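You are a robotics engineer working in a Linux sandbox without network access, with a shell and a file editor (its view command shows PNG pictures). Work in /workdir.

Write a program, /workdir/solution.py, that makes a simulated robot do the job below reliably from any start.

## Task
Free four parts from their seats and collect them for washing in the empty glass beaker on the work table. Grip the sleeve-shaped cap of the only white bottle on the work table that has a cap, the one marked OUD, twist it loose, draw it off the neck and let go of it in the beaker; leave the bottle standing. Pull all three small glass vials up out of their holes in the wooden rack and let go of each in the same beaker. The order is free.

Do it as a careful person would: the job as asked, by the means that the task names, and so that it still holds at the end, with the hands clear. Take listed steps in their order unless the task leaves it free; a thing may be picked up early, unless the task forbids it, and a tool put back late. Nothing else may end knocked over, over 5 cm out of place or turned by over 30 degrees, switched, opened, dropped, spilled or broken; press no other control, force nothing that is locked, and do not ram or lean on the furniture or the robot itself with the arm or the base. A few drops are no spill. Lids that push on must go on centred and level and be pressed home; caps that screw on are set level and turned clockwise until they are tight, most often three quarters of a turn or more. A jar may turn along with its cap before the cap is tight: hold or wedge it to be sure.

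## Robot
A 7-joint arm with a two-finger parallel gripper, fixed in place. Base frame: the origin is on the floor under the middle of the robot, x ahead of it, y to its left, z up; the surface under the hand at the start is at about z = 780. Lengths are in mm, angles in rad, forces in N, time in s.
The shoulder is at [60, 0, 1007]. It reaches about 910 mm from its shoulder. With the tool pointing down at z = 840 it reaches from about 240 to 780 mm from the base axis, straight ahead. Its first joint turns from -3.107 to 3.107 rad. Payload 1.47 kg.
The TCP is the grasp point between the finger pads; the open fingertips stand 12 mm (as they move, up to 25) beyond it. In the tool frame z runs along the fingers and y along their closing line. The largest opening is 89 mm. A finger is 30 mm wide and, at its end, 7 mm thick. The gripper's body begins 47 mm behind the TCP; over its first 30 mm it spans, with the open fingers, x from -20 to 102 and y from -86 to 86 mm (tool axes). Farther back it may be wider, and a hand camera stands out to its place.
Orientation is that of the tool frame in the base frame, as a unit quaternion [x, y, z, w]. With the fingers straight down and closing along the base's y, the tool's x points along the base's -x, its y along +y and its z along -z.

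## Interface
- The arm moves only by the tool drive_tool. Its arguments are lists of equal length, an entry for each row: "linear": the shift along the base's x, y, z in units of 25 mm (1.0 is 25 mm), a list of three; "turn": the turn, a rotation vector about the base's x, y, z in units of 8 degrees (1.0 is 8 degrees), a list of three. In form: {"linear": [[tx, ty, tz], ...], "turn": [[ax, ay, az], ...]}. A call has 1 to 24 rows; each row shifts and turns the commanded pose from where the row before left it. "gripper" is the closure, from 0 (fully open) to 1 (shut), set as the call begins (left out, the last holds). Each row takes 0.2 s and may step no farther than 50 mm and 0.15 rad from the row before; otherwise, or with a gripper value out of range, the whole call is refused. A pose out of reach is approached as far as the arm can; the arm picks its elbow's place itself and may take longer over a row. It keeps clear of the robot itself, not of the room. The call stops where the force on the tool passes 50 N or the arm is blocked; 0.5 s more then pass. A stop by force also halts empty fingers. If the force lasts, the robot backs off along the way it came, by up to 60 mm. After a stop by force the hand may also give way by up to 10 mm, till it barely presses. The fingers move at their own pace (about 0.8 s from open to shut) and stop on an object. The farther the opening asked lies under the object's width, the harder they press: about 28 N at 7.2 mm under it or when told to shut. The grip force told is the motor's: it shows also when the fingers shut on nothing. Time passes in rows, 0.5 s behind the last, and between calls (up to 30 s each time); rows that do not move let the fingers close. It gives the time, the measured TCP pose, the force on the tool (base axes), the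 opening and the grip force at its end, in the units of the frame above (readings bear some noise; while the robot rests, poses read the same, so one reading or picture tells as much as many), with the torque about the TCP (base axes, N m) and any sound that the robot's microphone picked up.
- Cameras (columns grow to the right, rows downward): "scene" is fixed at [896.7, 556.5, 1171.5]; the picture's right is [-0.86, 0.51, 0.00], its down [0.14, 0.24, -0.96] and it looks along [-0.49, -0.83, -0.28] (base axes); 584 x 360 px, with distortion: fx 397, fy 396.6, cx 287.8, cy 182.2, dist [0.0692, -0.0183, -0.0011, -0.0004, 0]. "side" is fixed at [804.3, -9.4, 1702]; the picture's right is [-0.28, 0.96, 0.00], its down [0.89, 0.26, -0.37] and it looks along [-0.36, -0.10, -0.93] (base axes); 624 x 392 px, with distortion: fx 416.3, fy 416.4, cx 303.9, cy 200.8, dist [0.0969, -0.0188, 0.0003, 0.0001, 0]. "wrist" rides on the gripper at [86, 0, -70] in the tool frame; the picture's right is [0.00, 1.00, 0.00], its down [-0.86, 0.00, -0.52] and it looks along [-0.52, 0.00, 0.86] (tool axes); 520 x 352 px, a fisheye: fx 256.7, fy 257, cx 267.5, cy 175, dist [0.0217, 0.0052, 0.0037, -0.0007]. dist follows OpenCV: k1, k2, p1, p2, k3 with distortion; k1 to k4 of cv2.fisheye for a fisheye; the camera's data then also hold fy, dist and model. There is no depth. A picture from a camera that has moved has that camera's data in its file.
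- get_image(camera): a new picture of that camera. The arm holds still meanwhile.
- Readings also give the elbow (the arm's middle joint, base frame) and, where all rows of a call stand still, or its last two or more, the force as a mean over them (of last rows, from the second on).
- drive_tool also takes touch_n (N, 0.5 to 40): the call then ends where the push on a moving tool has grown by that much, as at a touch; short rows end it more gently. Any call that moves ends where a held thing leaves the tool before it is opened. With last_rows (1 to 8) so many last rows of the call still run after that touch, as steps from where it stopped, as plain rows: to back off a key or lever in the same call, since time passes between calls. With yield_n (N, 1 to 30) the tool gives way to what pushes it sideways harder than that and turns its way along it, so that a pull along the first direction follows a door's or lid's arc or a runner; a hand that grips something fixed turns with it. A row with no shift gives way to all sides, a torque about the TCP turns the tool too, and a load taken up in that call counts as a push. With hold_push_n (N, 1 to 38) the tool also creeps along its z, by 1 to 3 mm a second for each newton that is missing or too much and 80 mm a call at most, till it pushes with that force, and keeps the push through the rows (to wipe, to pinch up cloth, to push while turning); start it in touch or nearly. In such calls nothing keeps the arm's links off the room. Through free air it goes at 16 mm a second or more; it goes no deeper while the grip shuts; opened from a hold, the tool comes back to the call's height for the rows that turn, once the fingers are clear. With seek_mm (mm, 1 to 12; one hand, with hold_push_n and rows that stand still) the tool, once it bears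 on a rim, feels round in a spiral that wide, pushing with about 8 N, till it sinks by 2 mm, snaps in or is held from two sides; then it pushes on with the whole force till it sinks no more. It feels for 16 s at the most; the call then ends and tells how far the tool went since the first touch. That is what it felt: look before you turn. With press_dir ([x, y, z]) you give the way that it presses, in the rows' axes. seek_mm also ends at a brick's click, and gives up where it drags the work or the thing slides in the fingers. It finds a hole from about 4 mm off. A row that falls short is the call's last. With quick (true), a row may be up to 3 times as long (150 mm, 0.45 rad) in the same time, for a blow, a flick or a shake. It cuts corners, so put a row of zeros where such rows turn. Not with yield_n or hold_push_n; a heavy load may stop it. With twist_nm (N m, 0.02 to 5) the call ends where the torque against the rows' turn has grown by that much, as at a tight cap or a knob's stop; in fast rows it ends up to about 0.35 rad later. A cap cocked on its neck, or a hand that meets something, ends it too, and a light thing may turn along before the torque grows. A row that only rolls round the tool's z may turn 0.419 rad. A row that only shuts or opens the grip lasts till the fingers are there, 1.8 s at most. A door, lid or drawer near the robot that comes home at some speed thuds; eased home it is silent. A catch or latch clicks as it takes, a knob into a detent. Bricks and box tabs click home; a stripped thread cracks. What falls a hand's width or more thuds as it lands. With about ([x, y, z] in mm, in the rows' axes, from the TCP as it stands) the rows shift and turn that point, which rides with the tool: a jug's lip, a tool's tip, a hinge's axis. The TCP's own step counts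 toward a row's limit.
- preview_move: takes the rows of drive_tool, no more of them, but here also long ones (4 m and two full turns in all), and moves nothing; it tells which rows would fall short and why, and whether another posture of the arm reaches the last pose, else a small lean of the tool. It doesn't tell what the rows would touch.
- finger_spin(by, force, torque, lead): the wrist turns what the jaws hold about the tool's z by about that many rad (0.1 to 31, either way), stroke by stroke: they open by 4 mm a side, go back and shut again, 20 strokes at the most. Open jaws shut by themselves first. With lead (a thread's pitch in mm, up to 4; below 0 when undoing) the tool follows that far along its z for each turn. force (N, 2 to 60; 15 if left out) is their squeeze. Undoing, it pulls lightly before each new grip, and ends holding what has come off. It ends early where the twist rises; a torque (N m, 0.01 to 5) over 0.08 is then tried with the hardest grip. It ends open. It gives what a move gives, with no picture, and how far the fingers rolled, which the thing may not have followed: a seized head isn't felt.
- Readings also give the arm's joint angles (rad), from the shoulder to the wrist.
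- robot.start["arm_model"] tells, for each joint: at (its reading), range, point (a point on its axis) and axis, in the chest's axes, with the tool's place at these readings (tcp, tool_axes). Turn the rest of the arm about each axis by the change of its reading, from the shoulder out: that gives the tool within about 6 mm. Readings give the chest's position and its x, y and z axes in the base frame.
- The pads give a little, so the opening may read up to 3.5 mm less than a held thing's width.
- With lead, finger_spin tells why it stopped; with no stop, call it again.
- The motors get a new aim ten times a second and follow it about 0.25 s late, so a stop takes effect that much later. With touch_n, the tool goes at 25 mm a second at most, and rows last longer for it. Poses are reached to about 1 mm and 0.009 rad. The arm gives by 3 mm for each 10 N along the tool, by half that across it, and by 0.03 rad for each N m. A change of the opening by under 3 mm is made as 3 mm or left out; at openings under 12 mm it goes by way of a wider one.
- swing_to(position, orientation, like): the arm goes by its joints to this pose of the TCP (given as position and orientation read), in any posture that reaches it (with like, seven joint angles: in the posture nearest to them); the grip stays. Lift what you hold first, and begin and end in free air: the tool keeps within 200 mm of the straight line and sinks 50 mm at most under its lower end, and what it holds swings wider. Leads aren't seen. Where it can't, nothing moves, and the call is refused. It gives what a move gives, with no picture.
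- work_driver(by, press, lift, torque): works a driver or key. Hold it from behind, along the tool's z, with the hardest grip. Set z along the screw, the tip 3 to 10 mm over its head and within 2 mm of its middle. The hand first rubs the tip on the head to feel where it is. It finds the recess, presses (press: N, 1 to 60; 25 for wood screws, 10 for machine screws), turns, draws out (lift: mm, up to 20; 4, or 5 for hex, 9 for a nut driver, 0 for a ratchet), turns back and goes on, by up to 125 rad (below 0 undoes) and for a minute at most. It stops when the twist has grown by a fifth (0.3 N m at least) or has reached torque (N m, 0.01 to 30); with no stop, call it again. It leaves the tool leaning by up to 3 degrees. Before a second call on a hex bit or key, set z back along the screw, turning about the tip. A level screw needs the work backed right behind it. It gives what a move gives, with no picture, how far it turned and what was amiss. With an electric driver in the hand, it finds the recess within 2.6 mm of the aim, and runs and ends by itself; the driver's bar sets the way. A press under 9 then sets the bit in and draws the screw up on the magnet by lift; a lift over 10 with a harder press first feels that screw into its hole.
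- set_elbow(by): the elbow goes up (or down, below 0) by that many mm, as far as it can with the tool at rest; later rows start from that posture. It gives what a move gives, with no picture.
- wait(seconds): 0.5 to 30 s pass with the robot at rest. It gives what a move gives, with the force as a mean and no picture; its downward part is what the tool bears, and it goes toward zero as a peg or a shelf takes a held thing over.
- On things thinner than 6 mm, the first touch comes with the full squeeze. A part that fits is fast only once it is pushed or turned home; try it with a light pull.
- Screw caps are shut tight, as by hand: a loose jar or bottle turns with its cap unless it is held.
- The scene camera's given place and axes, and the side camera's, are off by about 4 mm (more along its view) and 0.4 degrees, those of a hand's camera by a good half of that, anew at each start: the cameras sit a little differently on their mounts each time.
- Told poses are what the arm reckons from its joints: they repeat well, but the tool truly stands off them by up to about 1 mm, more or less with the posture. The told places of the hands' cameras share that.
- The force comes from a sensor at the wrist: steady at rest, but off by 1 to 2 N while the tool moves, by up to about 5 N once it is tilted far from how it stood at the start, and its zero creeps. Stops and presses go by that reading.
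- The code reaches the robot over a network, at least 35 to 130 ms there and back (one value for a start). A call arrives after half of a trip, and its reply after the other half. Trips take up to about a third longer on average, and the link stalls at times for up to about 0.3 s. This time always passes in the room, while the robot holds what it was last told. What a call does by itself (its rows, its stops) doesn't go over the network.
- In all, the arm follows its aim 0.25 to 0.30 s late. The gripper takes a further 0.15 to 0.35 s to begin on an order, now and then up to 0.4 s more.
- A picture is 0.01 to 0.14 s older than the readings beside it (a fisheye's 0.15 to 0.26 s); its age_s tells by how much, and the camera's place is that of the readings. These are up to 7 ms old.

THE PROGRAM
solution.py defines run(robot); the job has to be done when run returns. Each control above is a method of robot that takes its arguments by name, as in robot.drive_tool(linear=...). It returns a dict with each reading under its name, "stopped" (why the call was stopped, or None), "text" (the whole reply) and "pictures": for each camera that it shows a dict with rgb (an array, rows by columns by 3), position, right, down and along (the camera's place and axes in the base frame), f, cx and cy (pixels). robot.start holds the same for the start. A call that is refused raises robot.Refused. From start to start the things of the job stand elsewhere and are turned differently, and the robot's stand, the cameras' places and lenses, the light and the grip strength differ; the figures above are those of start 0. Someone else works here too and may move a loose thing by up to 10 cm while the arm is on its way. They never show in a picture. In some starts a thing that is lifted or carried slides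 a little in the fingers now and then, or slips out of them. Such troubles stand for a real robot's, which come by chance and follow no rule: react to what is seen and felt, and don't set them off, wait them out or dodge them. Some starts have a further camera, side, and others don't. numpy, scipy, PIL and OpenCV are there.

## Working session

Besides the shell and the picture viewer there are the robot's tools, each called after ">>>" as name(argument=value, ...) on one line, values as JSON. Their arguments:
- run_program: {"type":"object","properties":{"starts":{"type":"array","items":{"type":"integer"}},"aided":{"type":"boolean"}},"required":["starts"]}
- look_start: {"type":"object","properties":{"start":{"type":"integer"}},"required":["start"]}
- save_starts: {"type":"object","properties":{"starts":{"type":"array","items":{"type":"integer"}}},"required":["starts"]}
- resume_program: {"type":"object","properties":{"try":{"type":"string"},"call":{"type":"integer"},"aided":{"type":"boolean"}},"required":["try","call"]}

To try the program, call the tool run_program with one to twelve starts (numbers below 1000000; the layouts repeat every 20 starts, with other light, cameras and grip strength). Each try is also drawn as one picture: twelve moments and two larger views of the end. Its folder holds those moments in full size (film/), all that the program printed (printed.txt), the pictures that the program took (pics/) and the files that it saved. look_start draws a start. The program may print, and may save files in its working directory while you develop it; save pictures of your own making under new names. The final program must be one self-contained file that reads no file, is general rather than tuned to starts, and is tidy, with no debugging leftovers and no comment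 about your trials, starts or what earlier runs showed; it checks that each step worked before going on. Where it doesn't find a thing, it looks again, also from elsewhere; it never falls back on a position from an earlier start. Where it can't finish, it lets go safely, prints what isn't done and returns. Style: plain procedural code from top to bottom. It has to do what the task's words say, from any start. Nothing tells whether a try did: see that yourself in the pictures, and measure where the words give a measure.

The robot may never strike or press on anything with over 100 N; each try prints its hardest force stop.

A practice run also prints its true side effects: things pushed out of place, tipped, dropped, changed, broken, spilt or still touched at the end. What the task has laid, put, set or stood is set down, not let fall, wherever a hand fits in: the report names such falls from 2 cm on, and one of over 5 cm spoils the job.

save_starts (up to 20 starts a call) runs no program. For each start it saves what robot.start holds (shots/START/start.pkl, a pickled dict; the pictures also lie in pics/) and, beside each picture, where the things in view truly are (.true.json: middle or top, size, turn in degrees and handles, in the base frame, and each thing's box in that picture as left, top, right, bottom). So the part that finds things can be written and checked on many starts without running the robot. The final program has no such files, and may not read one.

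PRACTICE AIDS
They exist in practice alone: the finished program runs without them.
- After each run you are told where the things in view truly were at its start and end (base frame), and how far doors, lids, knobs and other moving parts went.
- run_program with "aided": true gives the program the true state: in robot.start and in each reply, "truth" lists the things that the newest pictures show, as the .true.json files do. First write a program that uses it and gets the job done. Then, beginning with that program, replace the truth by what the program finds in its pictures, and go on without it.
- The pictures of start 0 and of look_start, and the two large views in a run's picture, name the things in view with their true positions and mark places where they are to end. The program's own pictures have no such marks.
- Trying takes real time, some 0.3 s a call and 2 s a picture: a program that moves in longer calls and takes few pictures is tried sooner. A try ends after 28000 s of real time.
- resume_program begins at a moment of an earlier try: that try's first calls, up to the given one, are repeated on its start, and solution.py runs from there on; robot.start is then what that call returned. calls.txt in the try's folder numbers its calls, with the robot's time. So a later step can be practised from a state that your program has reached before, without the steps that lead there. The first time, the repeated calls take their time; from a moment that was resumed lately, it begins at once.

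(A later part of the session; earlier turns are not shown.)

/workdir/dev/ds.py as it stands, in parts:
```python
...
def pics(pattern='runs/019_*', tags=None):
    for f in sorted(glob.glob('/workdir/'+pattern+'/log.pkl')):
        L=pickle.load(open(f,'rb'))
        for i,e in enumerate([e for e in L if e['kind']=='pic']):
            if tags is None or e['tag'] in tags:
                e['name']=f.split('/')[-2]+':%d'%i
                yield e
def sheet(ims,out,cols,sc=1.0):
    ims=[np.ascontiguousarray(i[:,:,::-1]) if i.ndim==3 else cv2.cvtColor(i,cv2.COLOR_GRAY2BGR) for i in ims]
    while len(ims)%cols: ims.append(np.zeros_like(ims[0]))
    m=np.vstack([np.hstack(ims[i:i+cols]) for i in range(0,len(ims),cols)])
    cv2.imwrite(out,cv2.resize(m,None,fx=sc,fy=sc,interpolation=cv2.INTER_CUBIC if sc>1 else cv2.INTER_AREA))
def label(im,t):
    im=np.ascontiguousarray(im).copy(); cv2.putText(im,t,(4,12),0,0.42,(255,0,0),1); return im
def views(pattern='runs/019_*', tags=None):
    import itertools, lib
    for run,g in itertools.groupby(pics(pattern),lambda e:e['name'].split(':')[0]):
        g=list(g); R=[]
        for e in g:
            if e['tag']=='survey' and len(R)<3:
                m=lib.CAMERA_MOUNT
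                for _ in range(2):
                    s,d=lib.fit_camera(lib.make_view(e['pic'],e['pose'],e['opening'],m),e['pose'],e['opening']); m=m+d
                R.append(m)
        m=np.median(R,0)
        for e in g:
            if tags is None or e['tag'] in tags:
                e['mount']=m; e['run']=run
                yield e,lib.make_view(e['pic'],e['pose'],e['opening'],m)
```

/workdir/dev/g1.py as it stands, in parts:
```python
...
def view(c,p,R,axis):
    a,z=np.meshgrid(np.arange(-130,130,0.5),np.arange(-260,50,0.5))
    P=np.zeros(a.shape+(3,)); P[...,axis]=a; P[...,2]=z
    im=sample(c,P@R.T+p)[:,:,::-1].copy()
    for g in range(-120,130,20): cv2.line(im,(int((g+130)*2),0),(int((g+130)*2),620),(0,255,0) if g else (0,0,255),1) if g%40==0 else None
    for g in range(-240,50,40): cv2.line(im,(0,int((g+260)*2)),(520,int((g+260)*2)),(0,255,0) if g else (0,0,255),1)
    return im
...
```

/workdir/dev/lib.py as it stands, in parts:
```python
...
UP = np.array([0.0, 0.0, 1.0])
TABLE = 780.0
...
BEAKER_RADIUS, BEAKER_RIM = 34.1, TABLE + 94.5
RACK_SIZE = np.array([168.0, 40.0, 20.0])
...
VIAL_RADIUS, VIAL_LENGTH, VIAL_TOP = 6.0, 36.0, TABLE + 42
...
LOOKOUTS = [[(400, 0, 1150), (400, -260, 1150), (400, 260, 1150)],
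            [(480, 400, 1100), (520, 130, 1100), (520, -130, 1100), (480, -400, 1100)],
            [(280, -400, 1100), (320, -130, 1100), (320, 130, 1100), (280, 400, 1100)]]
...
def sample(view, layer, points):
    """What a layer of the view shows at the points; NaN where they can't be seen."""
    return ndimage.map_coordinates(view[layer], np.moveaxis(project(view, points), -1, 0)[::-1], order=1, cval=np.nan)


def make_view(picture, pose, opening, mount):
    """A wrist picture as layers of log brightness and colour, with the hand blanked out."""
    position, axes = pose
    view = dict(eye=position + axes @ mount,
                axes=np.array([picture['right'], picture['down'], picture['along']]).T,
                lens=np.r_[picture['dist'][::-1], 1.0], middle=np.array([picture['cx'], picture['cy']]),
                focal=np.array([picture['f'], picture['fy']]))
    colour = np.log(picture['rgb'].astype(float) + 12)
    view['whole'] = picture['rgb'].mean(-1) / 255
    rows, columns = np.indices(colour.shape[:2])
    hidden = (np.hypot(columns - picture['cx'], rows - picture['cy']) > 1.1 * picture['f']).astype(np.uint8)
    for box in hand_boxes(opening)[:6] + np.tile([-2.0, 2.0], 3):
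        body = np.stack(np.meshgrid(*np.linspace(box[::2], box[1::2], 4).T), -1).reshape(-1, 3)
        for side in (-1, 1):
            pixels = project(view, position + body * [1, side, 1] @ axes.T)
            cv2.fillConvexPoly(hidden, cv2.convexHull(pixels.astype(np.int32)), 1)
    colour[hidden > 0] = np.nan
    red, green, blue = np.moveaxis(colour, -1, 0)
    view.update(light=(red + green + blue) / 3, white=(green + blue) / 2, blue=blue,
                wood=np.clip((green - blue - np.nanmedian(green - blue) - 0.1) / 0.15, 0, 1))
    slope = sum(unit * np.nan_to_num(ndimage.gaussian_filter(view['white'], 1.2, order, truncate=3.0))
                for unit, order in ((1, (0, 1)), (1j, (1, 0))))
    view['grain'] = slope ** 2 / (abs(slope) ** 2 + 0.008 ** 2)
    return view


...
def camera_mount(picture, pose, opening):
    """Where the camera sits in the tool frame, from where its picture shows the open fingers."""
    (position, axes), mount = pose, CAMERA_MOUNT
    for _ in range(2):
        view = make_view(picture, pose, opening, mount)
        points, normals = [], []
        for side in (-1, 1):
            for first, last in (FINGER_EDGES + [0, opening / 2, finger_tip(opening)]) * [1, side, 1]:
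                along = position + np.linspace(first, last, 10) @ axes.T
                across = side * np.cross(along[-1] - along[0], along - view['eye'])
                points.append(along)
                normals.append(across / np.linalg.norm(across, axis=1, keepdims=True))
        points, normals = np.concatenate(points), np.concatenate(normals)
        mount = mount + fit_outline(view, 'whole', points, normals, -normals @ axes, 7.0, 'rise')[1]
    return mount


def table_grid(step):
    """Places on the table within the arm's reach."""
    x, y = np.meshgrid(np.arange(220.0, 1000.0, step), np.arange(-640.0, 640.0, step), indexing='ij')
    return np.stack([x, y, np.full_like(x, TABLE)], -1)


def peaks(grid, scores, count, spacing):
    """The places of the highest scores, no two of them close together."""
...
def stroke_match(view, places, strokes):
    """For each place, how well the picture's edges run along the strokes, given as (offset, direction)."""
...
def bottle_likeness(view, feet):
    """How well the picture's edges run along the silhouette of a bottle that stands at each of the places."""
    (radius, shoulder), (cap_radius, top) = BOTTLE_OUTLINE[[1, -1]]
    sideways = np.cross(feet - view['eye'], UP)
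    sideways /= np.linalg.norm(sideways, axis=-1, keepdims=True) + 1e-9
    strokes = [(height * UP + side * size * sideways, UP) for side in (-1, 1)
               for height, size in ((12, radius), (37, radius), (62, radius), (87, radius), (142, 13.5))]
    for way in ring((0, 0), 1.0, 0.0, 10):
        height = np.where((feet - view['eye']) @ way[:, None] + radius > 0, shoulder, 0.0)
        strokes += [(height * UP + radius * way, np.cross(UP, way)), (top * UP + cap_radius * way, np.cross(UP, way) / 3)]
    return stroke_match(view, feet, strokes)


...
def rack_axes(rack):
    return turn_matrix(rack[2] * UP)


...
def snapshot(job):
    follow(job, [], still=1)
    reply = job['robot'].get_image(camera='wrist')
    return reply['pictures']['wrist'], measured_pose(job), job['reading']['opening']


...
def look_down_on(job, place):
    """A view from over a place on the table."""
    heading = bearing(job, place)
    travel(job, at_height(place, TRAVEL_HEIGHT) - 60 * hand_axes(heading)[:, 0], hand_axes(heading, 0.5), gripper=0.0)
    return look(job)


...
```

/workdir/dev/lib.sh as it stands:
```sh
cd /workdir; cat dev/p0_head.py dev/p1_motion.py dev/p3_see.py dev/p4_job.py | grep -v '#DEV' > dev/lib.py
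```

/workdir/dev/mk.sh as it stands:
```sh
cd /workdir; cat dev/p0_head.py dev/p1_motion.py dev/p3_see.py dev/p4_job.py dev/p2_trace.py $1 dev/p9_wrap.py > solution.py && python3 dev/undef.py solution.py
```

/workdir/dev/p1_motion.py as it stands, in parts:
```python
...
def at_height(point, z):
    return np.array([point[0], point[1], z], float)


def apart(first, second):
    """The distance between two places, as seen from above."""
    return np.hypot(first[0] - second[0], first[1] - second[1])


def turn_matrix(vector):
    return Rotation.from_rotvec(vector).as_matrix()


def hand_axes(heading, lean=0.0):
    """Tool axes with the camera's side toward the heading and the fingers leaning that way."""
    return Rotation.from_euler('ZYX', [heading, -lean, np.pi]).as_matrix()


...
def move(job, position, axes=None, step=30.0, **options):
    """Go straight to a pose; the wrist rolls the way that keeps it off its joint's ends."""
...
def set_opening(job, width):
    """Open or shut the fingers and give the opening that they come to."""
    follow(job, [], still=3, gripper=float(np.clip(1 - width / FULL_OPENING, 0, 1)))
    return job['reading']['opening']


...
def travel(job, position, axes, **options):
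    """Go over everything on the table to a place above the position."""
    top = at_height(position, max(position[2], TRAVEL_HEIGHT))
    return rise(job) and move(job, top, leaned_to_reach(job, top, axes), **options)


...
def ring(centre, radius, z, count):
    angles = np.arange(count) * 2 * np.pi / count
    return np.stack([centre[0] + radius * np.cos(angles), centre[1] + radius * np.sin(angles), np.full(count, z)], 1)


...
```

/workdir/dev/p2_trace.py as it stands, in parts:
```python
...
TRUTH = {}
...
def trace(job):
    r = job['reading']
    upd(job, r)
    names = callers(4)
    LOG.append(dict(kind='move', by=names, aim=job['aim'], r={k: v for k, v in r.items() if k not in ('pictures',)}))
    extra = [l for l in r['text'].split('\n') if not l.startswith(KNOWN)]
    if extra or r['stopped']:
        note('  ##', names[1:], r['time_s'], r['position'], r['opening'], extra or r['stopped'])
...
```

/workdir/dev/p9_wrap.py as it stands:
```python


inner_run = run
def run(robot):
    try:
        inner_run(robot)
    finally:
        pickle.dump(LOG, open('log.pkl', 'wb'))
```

View /workdir/dev/v.png

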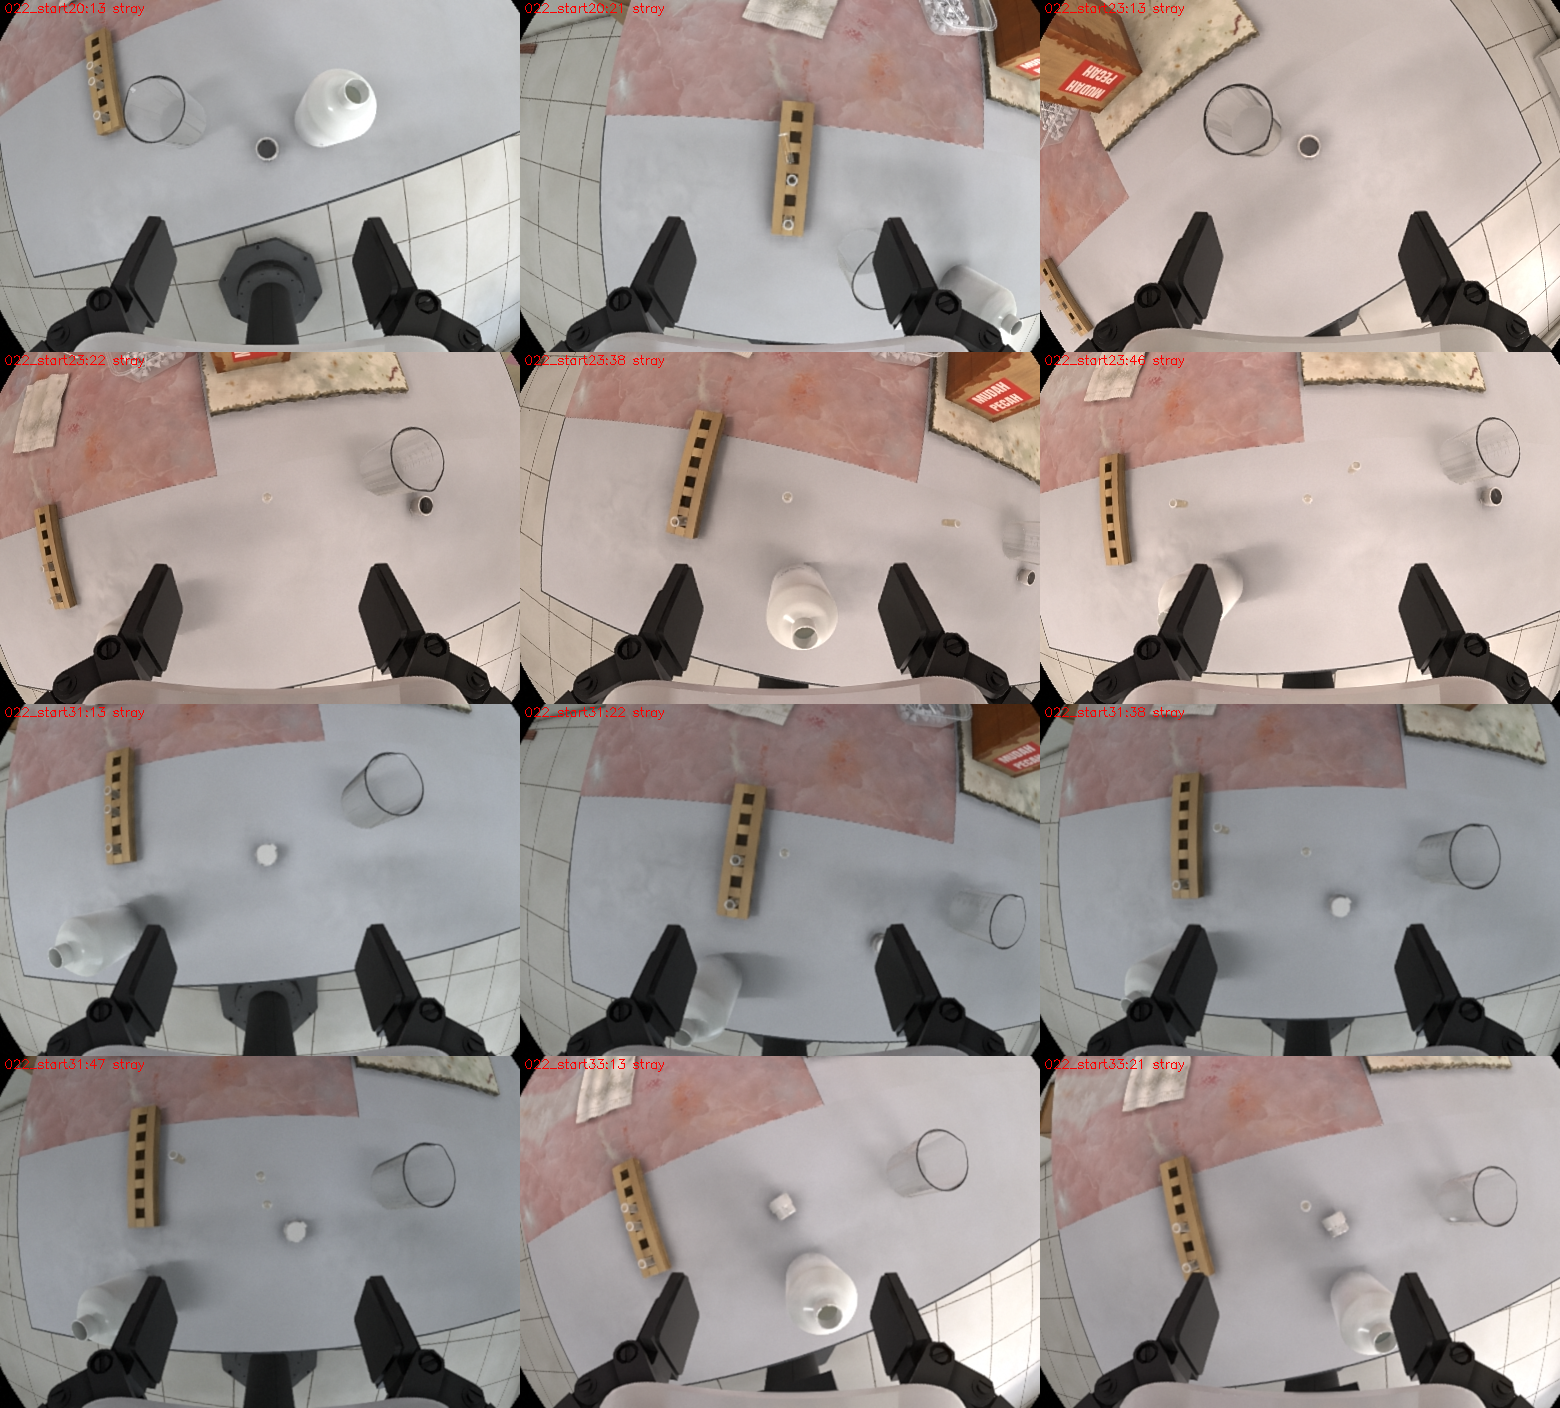

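```bash
cd /workdir/dev && python3 - <<'E'
s=open('ds.py').read()
s=s.replace('''                m=lib.CAMERA_MOUNT
                for _ in range(2):
                    s,d=lib.fit_camera(lib.make_view(e['pic'],e['pose'],e['opening'],m),e['pose'],e['opening']); m=m+d
                R.append(m)''','''                R.append(lib.camera_mount(e['pic'],e['pose'],e['opening']))''')
open('ds.py','w').write(s)
E
cat > t_diff.py <<'E'
import sys; sys.path.insert(0,'/workdir/dev')
from ds import *
from lib import *
import itertools
grid=table_grid(2.0)+6*UP
def plan(v,layer):
    p=sample(v,layer,grid); return p
def band(d,a=1.5,b=8):
    ok=np.isfinite(d); d=np.nan_to_num(d)
    f=lambda s: ndimage.gaussian_filter(d,s)/(ndimage.gaussian_filter(ok*1.0,s)+1e-6)
    return np.where(ok,f(a)-f(b),np.nan)
ims=[]
for run,g in itertools.groupby(views('runs/022_*',['survey','resurvey']),lambda x:x[0]['run']):
    g=list(g); first=g[:3]; last=g[-3:]
    if run[-2:] not in sys.argv[1]: continue
    for (e0,v0),(e1,v1) in zip(first,last):
        dl=band(plan(v1,'light')-plan(v0,'light')); db=band(plan(v1,'blue')-plan(v0,'blue'))
        im=np.stack([dl+(dl-db)*3,dl+(dl-db)*1.5,dl-(dl-db)*3],-1)
        im=np.clip(128+np.nan_to_num(im,nan=-1)*1000,0,255).astype(np.uint8)[::-1,::-1][:340,80:580]
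        ims.append(label(im,e1['name']))
sheet(ims,'/workdir/dev/v.png',3)
E
OMP_NUM_THREADS=1 python3 t_diff.py 20,31,37,39
```

```text
(no output)
```

View /workdir/dev/v.png

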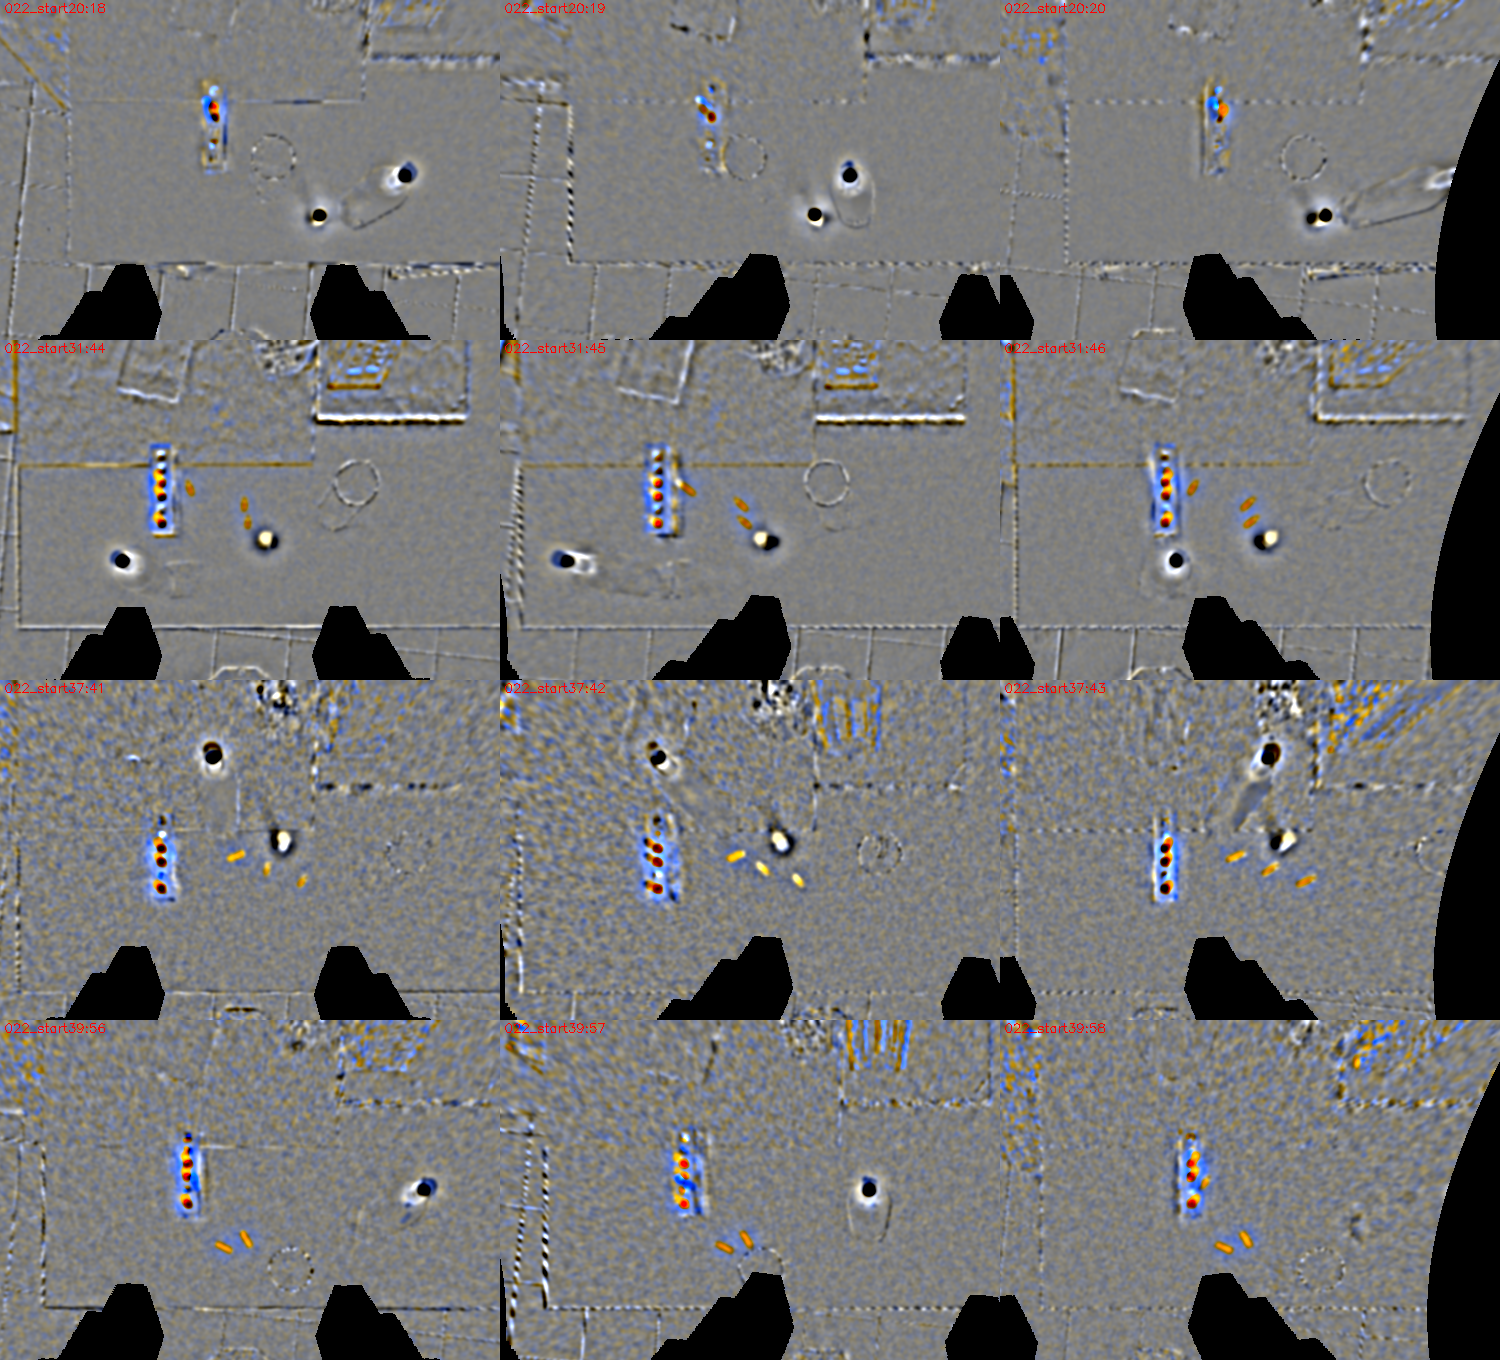

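```bash
cd /workdir/dev && python3 - <<'E'
s=open('p3_see.py').read()
s=s.replace("blue=blue,","amber=(red + green) / 2 - blue,")
s+='''

def over_rack(rack, points, margin=0.0):
    return (np.abs((points - at_height(rack, 0)) @ rack_axes(rack)) - RACK_SIZE / 2)[..., :2].max(-1) < margin


def change(pair, layer, points):
    """How a layer has changed at the points, between a pair of views from one place."""
    return sample(pair[1], layer, points) - sample(pair[0], layer, points)


def new_spots(pair, layer, grid):
    """The change over a grid on the table, without its grain and without what changed all around."""
    plan = change(pair, layer, grid)
    plan = np.nan_to_num(plan - np.nanmedian(plan))
    return ndimage.gaussian_filter(plan, 2) - ndimage.gaussian_filter(plan, 10)


def fit_stray_vial(pairs, rack, guess):
    """The score, middle and axis of a vial that has newly come to stand or lie near the guess.

    Its glass is more amber than the table, and less so than the rack's wood.
    """
    feet = at_height(guess, TABLE) + 1.5 * np.moveaxis(np.mgrid[-10:11, -10:11, :1], 0, -1).reshape(-1, 3)
    on_wood = over_rack(rack, feet)
    best = -np.inf, None, None
    for axis in [UP, *ring((0, 0), 1.0, 0.0, 24)[:12]]:
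        middles = feet + (RACK_SIZE[2] * on_wood[:, None] + (VIAL_LENGTH / 2 if axis[2] else VIAL_RADIUS)) * UP
        body = middles + np.linspace(-14, 14, 8)[:, None, None] * axis
        contrasts = []
        for pair in pairs:
            across = unit(np.cross(middles - pair[1]['eye'], axis))
            tip = VIAL_LENGTH / 2 * axis + 8 * unit(np.cross(across, middles - pair[1]['eye']))
            patches = [body[:4], body[4:], body - 11 * across, body + 11 * across, [middles - tip], [middles + tip]]
            amber = [np.mean([change(pair, 'amber', patch + off * across) for off in (-3, 0, 3)], (0, 1))
                     for patch in patches] * np.where(on_wood, -0.5, 1.0)
            contrasts.append(amber[:2].mean(0) + amber[:2].min(0) - amber[2:].mean(0) - amber[2:].max(0))
        scores = np.sort(np.nan_to_num(contrasts), 0)[:2].mean(0) / 2
        if scores.max() > best[0]:
            best = scores.max(), middles[scores.argmax()], axis
    return best


def fit_stray_cap(view, guess):
    outward = ring((0, 0), 1.0, 0.0, 16)
    grid = at_height(guess, TABLE + 18) + np.moveaxis(np.mgrid[-15:16, -15:16, :1], 0, -1).reshape(-1, 3)
    scores = stroke_match(view, grid, [(13.3 * way, np.cross(UP, way)) for way in outward])
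    return scores.max(), grid[scores.argmax(), :2]
'''
s=s.replace('''    sideways = np.cross(feet - view['eye'], UP)
    sideways /= np.linalg.norm(sideways, axis=-1, keepdims=True) + 1e-9
''','''    sideways = unit(np.cross(feet - view['eye'], UP))
''').replace('''                across = side * np.cross(along[-1] - along[0], along - view['eye'])
                points.append(along)
                normals.append(across / np.linalg.norm(across, axis=1, keepdims=True))
''','''                points.append(along)
                normals.append(side * unit(np.cross(along[-1] - along[0], along - view['eye'])))
''').replace('''sum(unit * np.nan_to_num(''','''sum(way * np.nan_to_num(''').replace("for unit, order in","for way, order in")
open('p3_see.py','w').write(s)
s=open('p1_motion.py').read()
s=s.replace('''def turn_matrix(''','''def unit(vectors):
    return vectors / (np.linalg.norm(vectors, axis=-1, keepdims=True) + 1e-9)


def turn_matrix(''',1)
open('p1_motion.py','w').write(s)
E
sh lib.sh
cat > t_stray.py <<'E'
import sys; sys.path.insert(0,'/workdir/dev')
from ds import *
from lib import *
import itertools,time
for run,g in itertools.groupby(views(sys.argv[1],['survey','resurvey','stray']),lambda x:x[0]['run']):
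    g=list(g); first=[v for e,v in g[:3]]; R=[x for x in g if x[0]['tag']=='resurvey']
    for k in range(0,len(R),3):
        e=R[k+2][0]; job=e['belief']; pairs=list(zip(first,[v for _,v in R[k:k+3]]))
        vs=[t for x,_ in g if x['time']>=R[k][0]['time'] and x['time']<e['time']+15 for t in x['known']['vials'] if not(abs(t['centre'][2]-804)<1.5 and t['tilt']<5)]
        grid=table_grid(2.0)+12*UP
        free=(apart(grid.T,job['beaker']).T>BEAKER_RADIUS+3)&(apart(grid.T,job['bottle']).T>38)
        wood=over_rack(job['rack'],grid); t0=time.time()
        if k==0:
            m=np.median([ndimage.gaussian_filter(abs(new_spots(p,'light',grid)),4) for p in pairs],0)*free*~over_rack(job['rack'],grid,12)
            t=e['known']['bottle cap']['c']
            print(run,'cap',[(round(float(m[(grid[...,:2]==p[:2]).all(-1)][0]),3),round(float(apart(p,t)),1)) for p in peaks(grid,m,3,40)])
            st=[x for x in g if x[0]['tag']=='stray'][0]; p=peaks(grid,m,1,40)[0]; s,q=fit_stray_cap(st[1],p); print('    fit',round(s,2),q-t[:2],'elsewhere',[round(fit_stray_cap(st[1],p[:2]+d)[0],2) for d in ((60,0),(-60,0),(0,60),(0,-60))])
        grid[wood]+=20*UP
        m=np.median([new_spots(p,'amber',grid) for p in pairs],0)*np.where(wood,-0.5,1)*free
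        F=sorted([fit_stray_vial(pairs,job['rack'],p) for p in peaks(grid,m,8,20)],key=lambda f:-f[0])
        out=[]
        for s,c,a in F[:5]:
            t=min(vs,key=lambda t:apart(t['centre'],c),default=None)
            if t and apart(t['centre'],c)<20: out.append('%.3f OK %s %s/%s'%(s,(c-t['centre']).round(),'up' if a[2] else round(np.degrees(np.arctan2(a[1],a[0]))),'up' if t['tilt']<5 else t['yaw']%180))
            else: out.append('%.3f %s'%(s,'rack' if over_rack(job['rack'],c,12) else c[:2].round()))
        print(run,k//3,len({tuple(np.round(np.array(t['centre'])/6)) for t in vs}),' | '.join(out))
E
OMP_NUM_THREADS=1 python3 t_stray.py 'runs/022_*'
```

```text
022_start20 cap [(0.299, 4.5), (0.042, 378.9), (0.034, 44.7)]
    fit 0.87 [ 3. -1.] elsewhere [np.float64(0.1), np.float64(0.18), np.float64(0.07), np.float64(0.3)]
022_start20 0 0 0.013 rack | 0.010 [ 556. -156.] | 0.009 [ 556. -156.] | 0.009 [837.  46.] | 0.008 rack
022_start20 1 1 0.030 OK [19.  4.  0.] 45/107.0 | 0.030 OK [20.  4.  0.] 45/107.0 | 0.013 [ 986. -295.] | 0.013 [ 558. -156.] | 0.012 [ 558. -156.]
022_start23 cap [(0.301, 6.7), (0.052, 498.6), (0.049, 371.3)]
    fit 0.86 [ 4. -1.] elsewhere [np.float64(0.18), np.float64(0.11), np.float64(0.18), np.float64(0.09)]
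022_start23 0 0 0.021 [ 566. -329.] | 0.020 [ 829. -152.] | 0.020 [ 567. -327.] | 0.011 rack | 0.010 [808. -77.]
022_start23 1 1 0.096 OK [0. 3. 0.] up/up | 0.026 rack | 0.022 [ 564. -330.] | 0.018 rack | 0.016 [ 566. -323.]
022_start23 2 1 0.100 OK [0. 3. 0.] up/up | 0.029 rack | 0.027 rack | 0.019 [ 566. -328.] | 0.013 [ 560. -318.]
022_start23 3 2 0.095 OK [0. 3. 0.] up/up | 0.091 OK [1. 3. 0.] up/up | 0.029 rack | 0.019 [ 566. -328.] | 0.015 [977. 626.]
022_start23 4 3 0.095 OK [0. 3. 0.] up/up | 0.090 OK [2. 3. 0.] up/up | 0.087 OK [2. 2. 0.] up/up | 0.058 rack | 0.032 rack
022_start31 cap [(0.101, 659.3), (0.1, 278.7), (0.097, 4.1)]
    fit 0.0 [389. 506.] elsewhere [np.float64(0.0), np.float64(0.0), np.float64(0.0), np.float64(0.0)]
022_start31 0 0 0.036 [ 908. -188.] | 0.036 [ 908. -191.] | 0.028 [ 906. -270.] | 0.027 [ 906. -252.] | 0.025 [1004.  448.]
022_start31 1 1 0.098 OK [0. 2. 0.] up/up | 0.033 [ 908. -188.] | 0.033 [ 908. -188.] | 0.026 [ 906. -208.] | 0.024 [ 906. -256.]
022_start31 2 1 0.094 OK [1. 2. 0.] up/up | 0.036 [ 908. -188.] | 0.035 [ 905. -192.] | 0.028 [ 908. -267.] | 0.024 [ 906. -256.]
022_start31 3 2 0.100 OK [2. 1. 0.] up/up | 0.098 OK [0. 2. 0.] up/up | 0.034 [ 908. -194.] | 0.030 rack | 0.026 [970. 452.]
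022_start31 4 3 0.101 OK [2. 1. 0.] up/up | 0.099 OK [0. 2. 0.] up/up | 0.090 OK [2. 1. 0.] up/up | 0.026 [ 906. -188.] | 0.023 [ 904. -195.]
022_start33 cap [(0.108, 19.4), (0.056, 422.3), (0.048, 356.8)]
    fit 0.49 [2. 4.] elsewhere [np.float64(0.12), np.float64(0.18), np.float64(0.05), np.float64(0.1)]
022_start33 0 0 0.016 [ 482. -147.] | 0.016 [ 482. -147.] | 0.011 [1008. -361.] | 0.011 [ 909. -414.] | 0.011 [ 855. -398.]
022_start33 1 1 0.064 OK [0. 2. 0.] up/up | 0.016 [ 482. -148.] | 0.016 [ 483. -148.] | 0.012 [ 996. -414.] | 0.008 [ 786. -316.]
022_start33 2 1 0.065 OK [0. 2. 0.] up/up | 0.014 [ 481. -149.] | 0.011 [ 798. -278.] | 0.011 [ 858. -398.] | 0.011 [ 966. -435.]
022_start33 3 2 0.064 OK [1. 2. 0.] 135/48.0 | 0.063 OK [2. 2. 0.] 135/48.0 | 0.062 OK [-2.  2.  0.] up/up | 0.020 [ 482. -149.] | 0.005 [ 796. -344.]
022_start33 4 3 0.064 OK [1. 2. 0.] 45/134.0 | 0.064 OK [0. 2. 0.] 45/134.0 | 0.064 OK [-2.  3.  0.] up/up | 0.063 OK [1. 2. 0.] 135/48.0 | 0.063 OK [2. 2. 0.] 135/48.0
022_start37 cap [(0.13, 1.4), (0.068, 291.1), (0.067, 308.6)]
    fit 0.92 [-1.  0.] elsewhere [np.float64(0.38), np.float64(0.13), np.float64(0.3), np.float64(0.26)]
022_start37 0 0 0.021 [909. 478.] | 0.019 [675. -78.] | 0.014 [954. 450.] | 0.012 [ 936. -206.] | 0.012 [ 922. -200.]
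022_start37 1 1 0.119 OK [1. 1. 0.] 120/22.0 | 0.118 OK [2. 1. 0.] 120/22.0 | 0.017 [681. -79.] | 0.010 [ 885. -186.] | 0.010 [1001.  567.]
022_start37 2 1 0.119 OK [2. 0. 0.] 120/22.0 | 0.116 OK [0. 2. 0.] 120/22.0 | 0.018 [682. -80.] | 0.017 [ 986. -200.] | 0.015 [958. 458.]
022_start37 3 2 0.114 OK [1. 2. 0.] 120/22.0 | 0.114 OK [1. 2. 0.] 120/22.0 | 0.074 OK [2. 1. 0.] up/up | 0.031 rack | 0.017 [ 890. -186.]
022_start37 4 3 0.116 OK [2. 1. 0.] 120/22.0 | 0.115 OK [1. 1. 0.] 120/22.0 | 0.075 OK [0. 1. 0.] up/up | 0.071 OK [0. 2. 0.] up/up | 0.047 rack
022_start39 cap [(0.052, 426.4), (0.042, 742.3), (0.036, 386.2)]
    fit 0.0 [398.  91.] elsewhere [np.float64(0.0), np.float64(0.22), np.float64(0.0), np.float64(0.0)]
022_start39 0 0 0.019 [ 952. -227.] | 0.019 [904. 406.] | 0.018 [ 976. -278.] | 0.018 [ 998. -264.] | 0.016 [ 998. -320.]
022_start39 1 1 0.149 OK [-0.  0.  0.] 30/121.0 | 0.149 OK [0. 0. 0.] 30/121.0 | 0.022 [ 907. -228.] | 0.018 [907. 408.] | 0.018 [988. 534.]
022_start39 2 1 0.137 OK [-0.  1.  0.] 30/121.0 | 0.135 OK [-0.  0.  0.] 30/121.0 | 0.021 [ 972. -226.] | 0.018 rack | 0.012 [ 910. -224.]
022_start39 3 2 0.143 OK [-1. -0.  0.] 30/121.0 | 0.141 OK [-2. -0.  0.] 30/121.0 | 0.027 OK [  0.   4. -12.] 30/up | 0.017 [995. 532.] | 0.014 [889. 496.]
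022_start39 4 3 0.145 OK [0. 1. 0.] 30/121.0 | 0.144 OK [1. 1. 0.] 30/121.0 | 0.140 OK [0. 0. 0.] 60/154.0 | 0.138 OK [0. 2. 0.] 60/154.0 | 0.034 OK [  0.   5. -12.] 30/up
```

```bash
cd /workdir/dev && cat > x_drop2.py <<'E'


def collect_cap(job):
    return False


def deliver(job, body):
    rng = np.random.default_rng(int(job['reading']['time_s'] * 10))
    p, a = job['aim']
    move(job, p + 30 * UP)
    move(job, p + rng.uniform(40, 150) * UP + [rng.uniform(-8, 8), rng.uniform(-6, 6), 0], turn_matrix(rng.uniform(-0.1, 0.1, 3)) @ a)
    set_opening(job, job['reading']['opening'] + 6)
    job['reading'] = job['robot'].wait(seconds=2); trace(job)
    job['tag'] = 'resurvey'
    for place in np.array(LOOKOUTS[0], float):
        travel(job, place, hand_axes(place[1] / 2600, 0.8), step=45, gripper=0.0)
        snapshot(job)
    job['tag'] = 'lost'
    look_down_on(job, job['rack'])
    print([(v['centre'], v['tilt']) for v in TRUTH['vials'] if not (abs(v['centre'][2] - 804) < 1.5 and v['tilt'] < 5)])
    job['tag'] = None
    return True
E
sh mk.sh dev/x_drop2.py
```

```text
shadow change in arm_give
unused ['CAP_LENGTH', 'fit_stray_cap', 'fit_stray_vial', 'new_spots', 'traceback']
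lines 994 long [513, 850, 851, 919, 951, 956, 961, 975]
```

>>> run_program(starts=[41,42,47,49,53,55], aided=true)

```text
start 41: the program ran to its end; ended at 329 s after 211 calls; force stops 0; side effects: none; picture: runs/023_start41/film.png
truly, at the start (base frame, mm): perfume stock bottle middle [533.0, -269.0, 853.0], turned -89.0 degrees; beaker top [654.0, -33.0, 784.0], turned -89.0 degrees; glass vial middle [575.0, 100.0, 804.0], turned 90.0 degrees; glass vial middle [653.0, 100.0, 804.0], turned 90.0 degrees; glass vial middle [627.0, 100.0, 804.0], turned 90.0 degrees; bottle cap middle [533.0, -269.0, 922.0], turned -89.0 degrees; lab beaker middle [654.0, -31.0, 827.0], turned -89.0 degrees
truly, at the end (base frame, mm): perfume stock bottle middle [533.0, -269.0, 853.0], turned -89.0 degrees; beaker top [654.0, -33.0, 784.0], turned -89.0 degrees; glass vial middle [577.0, 101.0, 804.0], turned 90.0 degrees; glass vial middle [616.0, 106.0, 806.0], turned 71.0 degrees; glass vial middle [598.0, 90.0, 806.0], turned 100.0 degrees; lab beaker middle [654.0, -31.0, 827.0], turned -89.0 degrees; vial rack middle [642.0, 101.0, 790.0], turned 0.0 degrees; bottle cap middle [533.0, -269.0, 922.0], turned -89.0 degrees; vial stopper middle [894.0, -120.0, 794.0], turned -130.0 degrees; vial stopper middle [895.0, -114.0, 785.0], turned -127.0 degrees; vial stopper middle [900.0, -112.0, 788.0], turned -173.0 degrees; vial stopper middle [894.0, -116.0, 789.0], turned -145.0 degrees; vial stopper middle [895.0, -125.0, 788.0], turned -4.0 degrees; vial stopper middle [913.0, -112.0, 788.0], turned -118.0 degrees; vial stopper middle [905.0, -104.0, 794.0], turned -103.0 degrees; vial stopper middle [907.0, -156.0, 788.0], turned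 -111.0 degrees
cap False
[([646.0, 103.0, 818.0], 0)]
[([614.0, 106.0, 806.0], 90), ([597.0, 89.0, 806.0], 91)]
vials 2

start 42: the program ran to its end; ended at 319 s after 195 calls; force stops 0; side effects: none; picture: runs/023_start42/film.png
truly, at the start (base frame, mm): perfume stock bottle middle [856.0, -49.0, 853.0], turned 179.0 degrees; beaker top [532.0, -112.0, 784.0], turned 138.0 degrees; glass vial middle [625.0, 150.0, 804.0], turned 90.0 degrees; glass vial middle [703.0, 150.0, 804.0], turned 90.0 degrees; glass vial middle [677.0, 150.0, 804.0], turned 90.0 degrees; lab beaker middle [533.0, -113.0, 827.0], turned 138.0 degrees
truly, at the end (base frame, mm): perfume stock bottle middle [856.0, -49.0, 853.0], turned 179.0 degrees; beaker top [532.0, -112.0, 784.0], turned 138.0 degrees; glass vial middle [625.0, 150.0, 804.0], turned 90.0 degrees; glass vial middle [702.0, 163.0, 806.0], turned 2.0 degrees; glass vial middle [677.0, 150.0, 804.0], turned 90.0 degrees; lab beaker middle [533.0, -113.0, 827.0], turned 138.0 degrees; bottle cap middle [856.0, -49.0, 922.0], turned 179.0 degrees; vial rack middle [690.0, 150.0, 790.0], turned 0.0 degrees
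cap False
[([701.0, 163.0, 806.0], 90)]
vials 1

start 47: the program ran to its end; ended at 163 s after 111 calls; force stops 0; side effects: none; picture: runs/023_start47/film.png
truly, at the start (base frame, mm): perfume stock bottle middle [446.0, -71.0, 853.0], turned -13.0 degrees; beaker top [443.0, -332.0, 784.0], turned -153.0 degrees; bottle cap middle [446.0, -71.0, 922.0], turned -13.0 degrees; lab beaker middle [445.0, -331.0, 827.0], turned -153.0 degrees
truly, at the end (base frame, mm): perfume stock bottle middle [446.0, -71.0, 853.0], turned -13.0 degrees; beaker top [443.0, -332.0, 784.0], turned -153.0 degrees; glass vial middle [523.0, 128.0, 798.0], turned -63.0 degrees; glass vial middle [617.0, 108.0, 806.0], turned 136.0 degrees; glass vial middle [562.0, 150.0, 786.0], turned 144.0 degrees; lab beaker middle [445.0, -331.0, 827.0], turned -153.0 degrees; bottle cap middle [446.0, -71.0, 922.0], turned -13.0 degrees
cap False
[([617.0, 108.0, 806.0], 90)]
[([617.0, 108.0, 806.0], 90), ([562.0, 150.0, 786.0], 90)]
[([523.0, 128.0, 798.0], 143), ([617.0, 108.0, 806.0], 90), ([562.0, 150.0, 786.0], 90)]
vials 3

start 49: the program ran to its end; ended at 171 s after 111 calls; force stops 0; side effects: none; picture: runs/023_start49/film.png
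truly, at the start (base frame, mm): perfume stock bottle middle [535.0, -185.0, 853.0], turned 157.0 degrees; beaker top [691.0, -241.0, 784.0], turned -119.0 degrees; glass vial middle [675.0, 50.0, 804.0], turned 90.0 degrees; glass vial middle [753.0, 50.0, 804.0], turned 90.0 degrees; glass vial middle [727.0, 50.0, 804.0], turned 90.0 degrees; bottle cap middle [535.0, -185.0, 922.0], turned 157.0 degrees; lab beaker middle [692.0, -239.0, 827.0], turned -119.0 degrees
truly, at the end (base frame, mm): perfume stock bottle middle [535.0, -185.0, 853.0], turned 157.0 degrees; beaker top [691.0, -241.0, 784.0], turned -119.0 degrees; glass vial middle [679.0, 45.0, 818.0], turned 95.0 degrees; glass vial middle [782.0, 40.0, 806.0], turned 79.0 degrees; glass vial middle [738.0, 58.0, 806.0], turned 99.0 degrees; bottle cap middle [535.0, -185.0, 922.0], turned 157.0 degrees; lab beaker middle [692.0, -239.0, 827.0], turned -119.0 degrees; vial rack middle [740.0, 50.0, 790.0], turned 0.0 degrees; taped carton middle [1011.0, -330.0, 894.0], turned -90.0 degrees; vial stopper middle [994.0, -170.0, 794.0], turned -130.0 degrees; vial stopper middle [995.0, -164.0, 785.0], turned -127.0 degrees; vial stopper middle [994.0, -166.0, 789.0], turned -145.0 degrees; vial stopper middle [995.0, -175.0, 788.0], turned -4.0 degrees; vial stopper middle [1007.0, -206.0, 788.0], turned -111.0 degrees; vial stopper middle [1003.0, -200.0, 785.0], turned -36.0 degrees; vial stopper middle [1006.0, -181.0, 787.0], turned -124.0 degrees
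cap False
[([759.0, 46.0, 818.0], 0)]
[([782.0, 40.0, 806.0], 91), ([738.0, 58.0, 806.0], 90)]
[([679.0, 45.0, 818.0], 0), ([782.0, 40.0, 806.0], 91), ([738.0, 58.0, 806.0], 90)]
vials 3

start 53: the program ran to its end; ended at 201 s after 136 calls; force stops 0; side effects: none; picture: runs/023_start53/film.png
truly, at the start (base frame, mm): perfume stock bottle middle [379.0, -151.0, 853.0], turned -36.0 degrees; beaker top [469.0, -330.0, 784.0], turned 105.0 degrees; glass vial middle [475.0, 50.0, 804.0], turned 90.0 degrees; glass vial middle [553.0, 50.0, 804.0], turned 90.0 degrees; glass vial middle [527.0, 50.0, 804.0], turned 90.0 degrees; bottle cap middle [379.0, -151.0, 922.0], turned -36.0 degrees; vial rack middle [540.0, 50.0, 790.0], turned 0.0 degrees
truly, at the end (base frame, mm): perfume stock bottle middle [379.0, -151.0, 853.0], turned -36.0 degrees; beaker top [469.0, -330.0, 784.0], turned 105.0 degrees; glass vial middle [490.0, 57.0, 806.0], turned 74.0 degrees; glass vial middle [549.0, 120.0, 786.0], turned -11.0 degrees; glass vial middle [520.0, 52.0, 818.0], turned 87.0 degrees; bottle cap middle [379.0, -151.0, 922.0], turned -36.0 degrees; lab beaker middle [469.0, -332.0, 827.0], turned 105.0 degrees; taped carton middle [811.0, -330.0, 894.0], turned -90.0 degrees; vial rack middle [540.0, 50.0, 790.0], turned 0.0 degrees; vial stopper middle [794.0, -170.0, 794.0], turned -130.0 degrees; vial stopper middle [807.0, -206.0, 788.0], turned -111.0 degrees; vial stopper middle [795.0, -175.0, 788.0], turned -4.0 degrees; vial stopper middle [794.0, -166.0, 789.0], turned -145.0 degrees; vial stopper middle [803.0, -200.0, 785.0], turned -36.0 degrees; vial stopper middle [815.0, -223.0, 785.0], turned -85.0 degrees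; vial stopper middle [795.0, -164.0, 785.0], turned -127.0 degrees
cap False
[([549.0, 120.0, 786.0], 91)]
[([549.0, 120.0, 786.0], 91), ([520.0, 52.0, 818.0], 0)]
[([490.0, 57.0, 806.0], 91), ([549.0, 120.0, 786.0], 91), ([520.0, 52.0, 818.0], 0)]
vials 3

start 55: the program ran to its end; ended at 165 s after 112 calls; force stops 0; side effects: none; picture: runs/023_start55/film.png
truly, at the start (base frame, mm): perfume stock bottle middle [479.0, -235.0, 853.0], turned 100.0 degrees; beaker top [552.0, -79.0, 784.0], turned 112.0 degrees; glass vial middle [525.0, 100.0, 804.0], turned 90.0 degrees; glass vial middle [603.0, 100.0, 804.0], turned 90.0 degrees; glass vial middle [577.0, 100.0, 804.0], turned 90.0 degrees; bottle cap middle [479.0, -235.0, 922.0], turned 100.0 degrees; lab beaker middle [553.0, -81.0, 827.0], turned 112.0 degrees
truly, at the end (base frame, mm): perfume stock bottle middle [479.0, -235.0, 853.0], turned 100.0 degrees; beaker top [552.0, -79.0, 784.0], turned 112.0 degrees; glass vial middle [518.0, 107.0, 810.0], turned 72.0 degrees; glass vial middle [616.0, 132.0, 786.0], turned -88.0 degrees; glass vial middle [590.0, 83.0, 806.0], turned 11.0 degrees; bottle cap middle [479.0, -235.0, 922.0], turned 100.0 degrees; lab beaker middle [553.0, -81.0, 827.0], turned 112.0 degrees; vial rack middle [590.0, 100.0, 790.0], turned 0.0 degrees; vial stopper middle [844.0, -120.0, 794.0], turned -130.0 degrees; vial stopper middle [845.0, -114.0, 785.0], turned -127.0 degrees; vial stopper middle [844.0, -116.0, 789.0], turned -145.0 degrees; vial stopper middle [850.0, -112.0, 788.0], turned -173.0 degrees; vial stopper middle [845.0, -125.0, 788.0], turned -4.0 degrees; vial stopper middle [857.0, -156.0, 788.0], turned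 -111.0 degrees; vial stopper middle [863.0, -112.0, 788.0], turned -118.0 degrees; vial stopper middle [856.0, -131.0, 787.0], turned -124.0 degrees
cap False
[([595.0, 100.0, 811.0], 38), ([575.0, 100.0, 805.0], 7)]
[([616.0, 132.0, 786.0], 90), ([590.0, 83.0, 806.0], 91)]
[([518.0, 107.0, 810.0], 45), ([616.0, 132.0, 786.0], 90), ([590.0, 83.0, 806.0], 91)]
vials 3
```

```bash
cd /workdir/dev && python3 - <<'E'
import sys; sys.path.insert(0,'/workdir/dev')
from ds import *
ims=[label(cv2.resize(e['pic']['rgb'][65:235,227:307],None,fx=3,fy=3,interpolation=cv2.INTER_CUBIC),e['name'][4:]) for e in pics('runs/023_*',['lost'])]
sheet(ims,'/workdir/dev/v.png',8)
E
grep -v '^see' ../runs/023_start42/trace.txt | cut -c1-140 | head -12
```

```text
holes [0.77 0.29 0.7  0.57 0.32 0.43]
vial [703.06 151.55] [0.97 0.  ]
holes [0.71 0.3  0.76 0.32 0.32 0.34]
vial [677.18 150.97] [ 1. -0.]
  ## ['move', 'close_in', 'pull_vial'] 86.8 [686.2, 151.2, 836.0] 24.0 ["stopped in row 9: the force on the tool changed by as much as was a
holes [0.74 0.29 0.72 0.36 0.33 0.33]
vial [677.61 151.43] [0.85 0.  ]
  ## ['move', 'close_in', 'pull_vial'] 109.6 [686.4, 151.4, 835.7] 23.7 ["stopped in row 9: the force on the tool changed by as much as was 
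holes [0.76 0.3  0.74 0.35 0.32 0.34]
vial [677.54 151.75] [0.85 0.  ]
  ## ['move', 'close_in', 'pull_vial'] 131.6 [686.4, 150.3, 836.0] 24.3 ["stopped in row 9: the force on the tool changed by as much as was 
holes [0.76 0.31 0.77 0.41 0.37 0.33]
```

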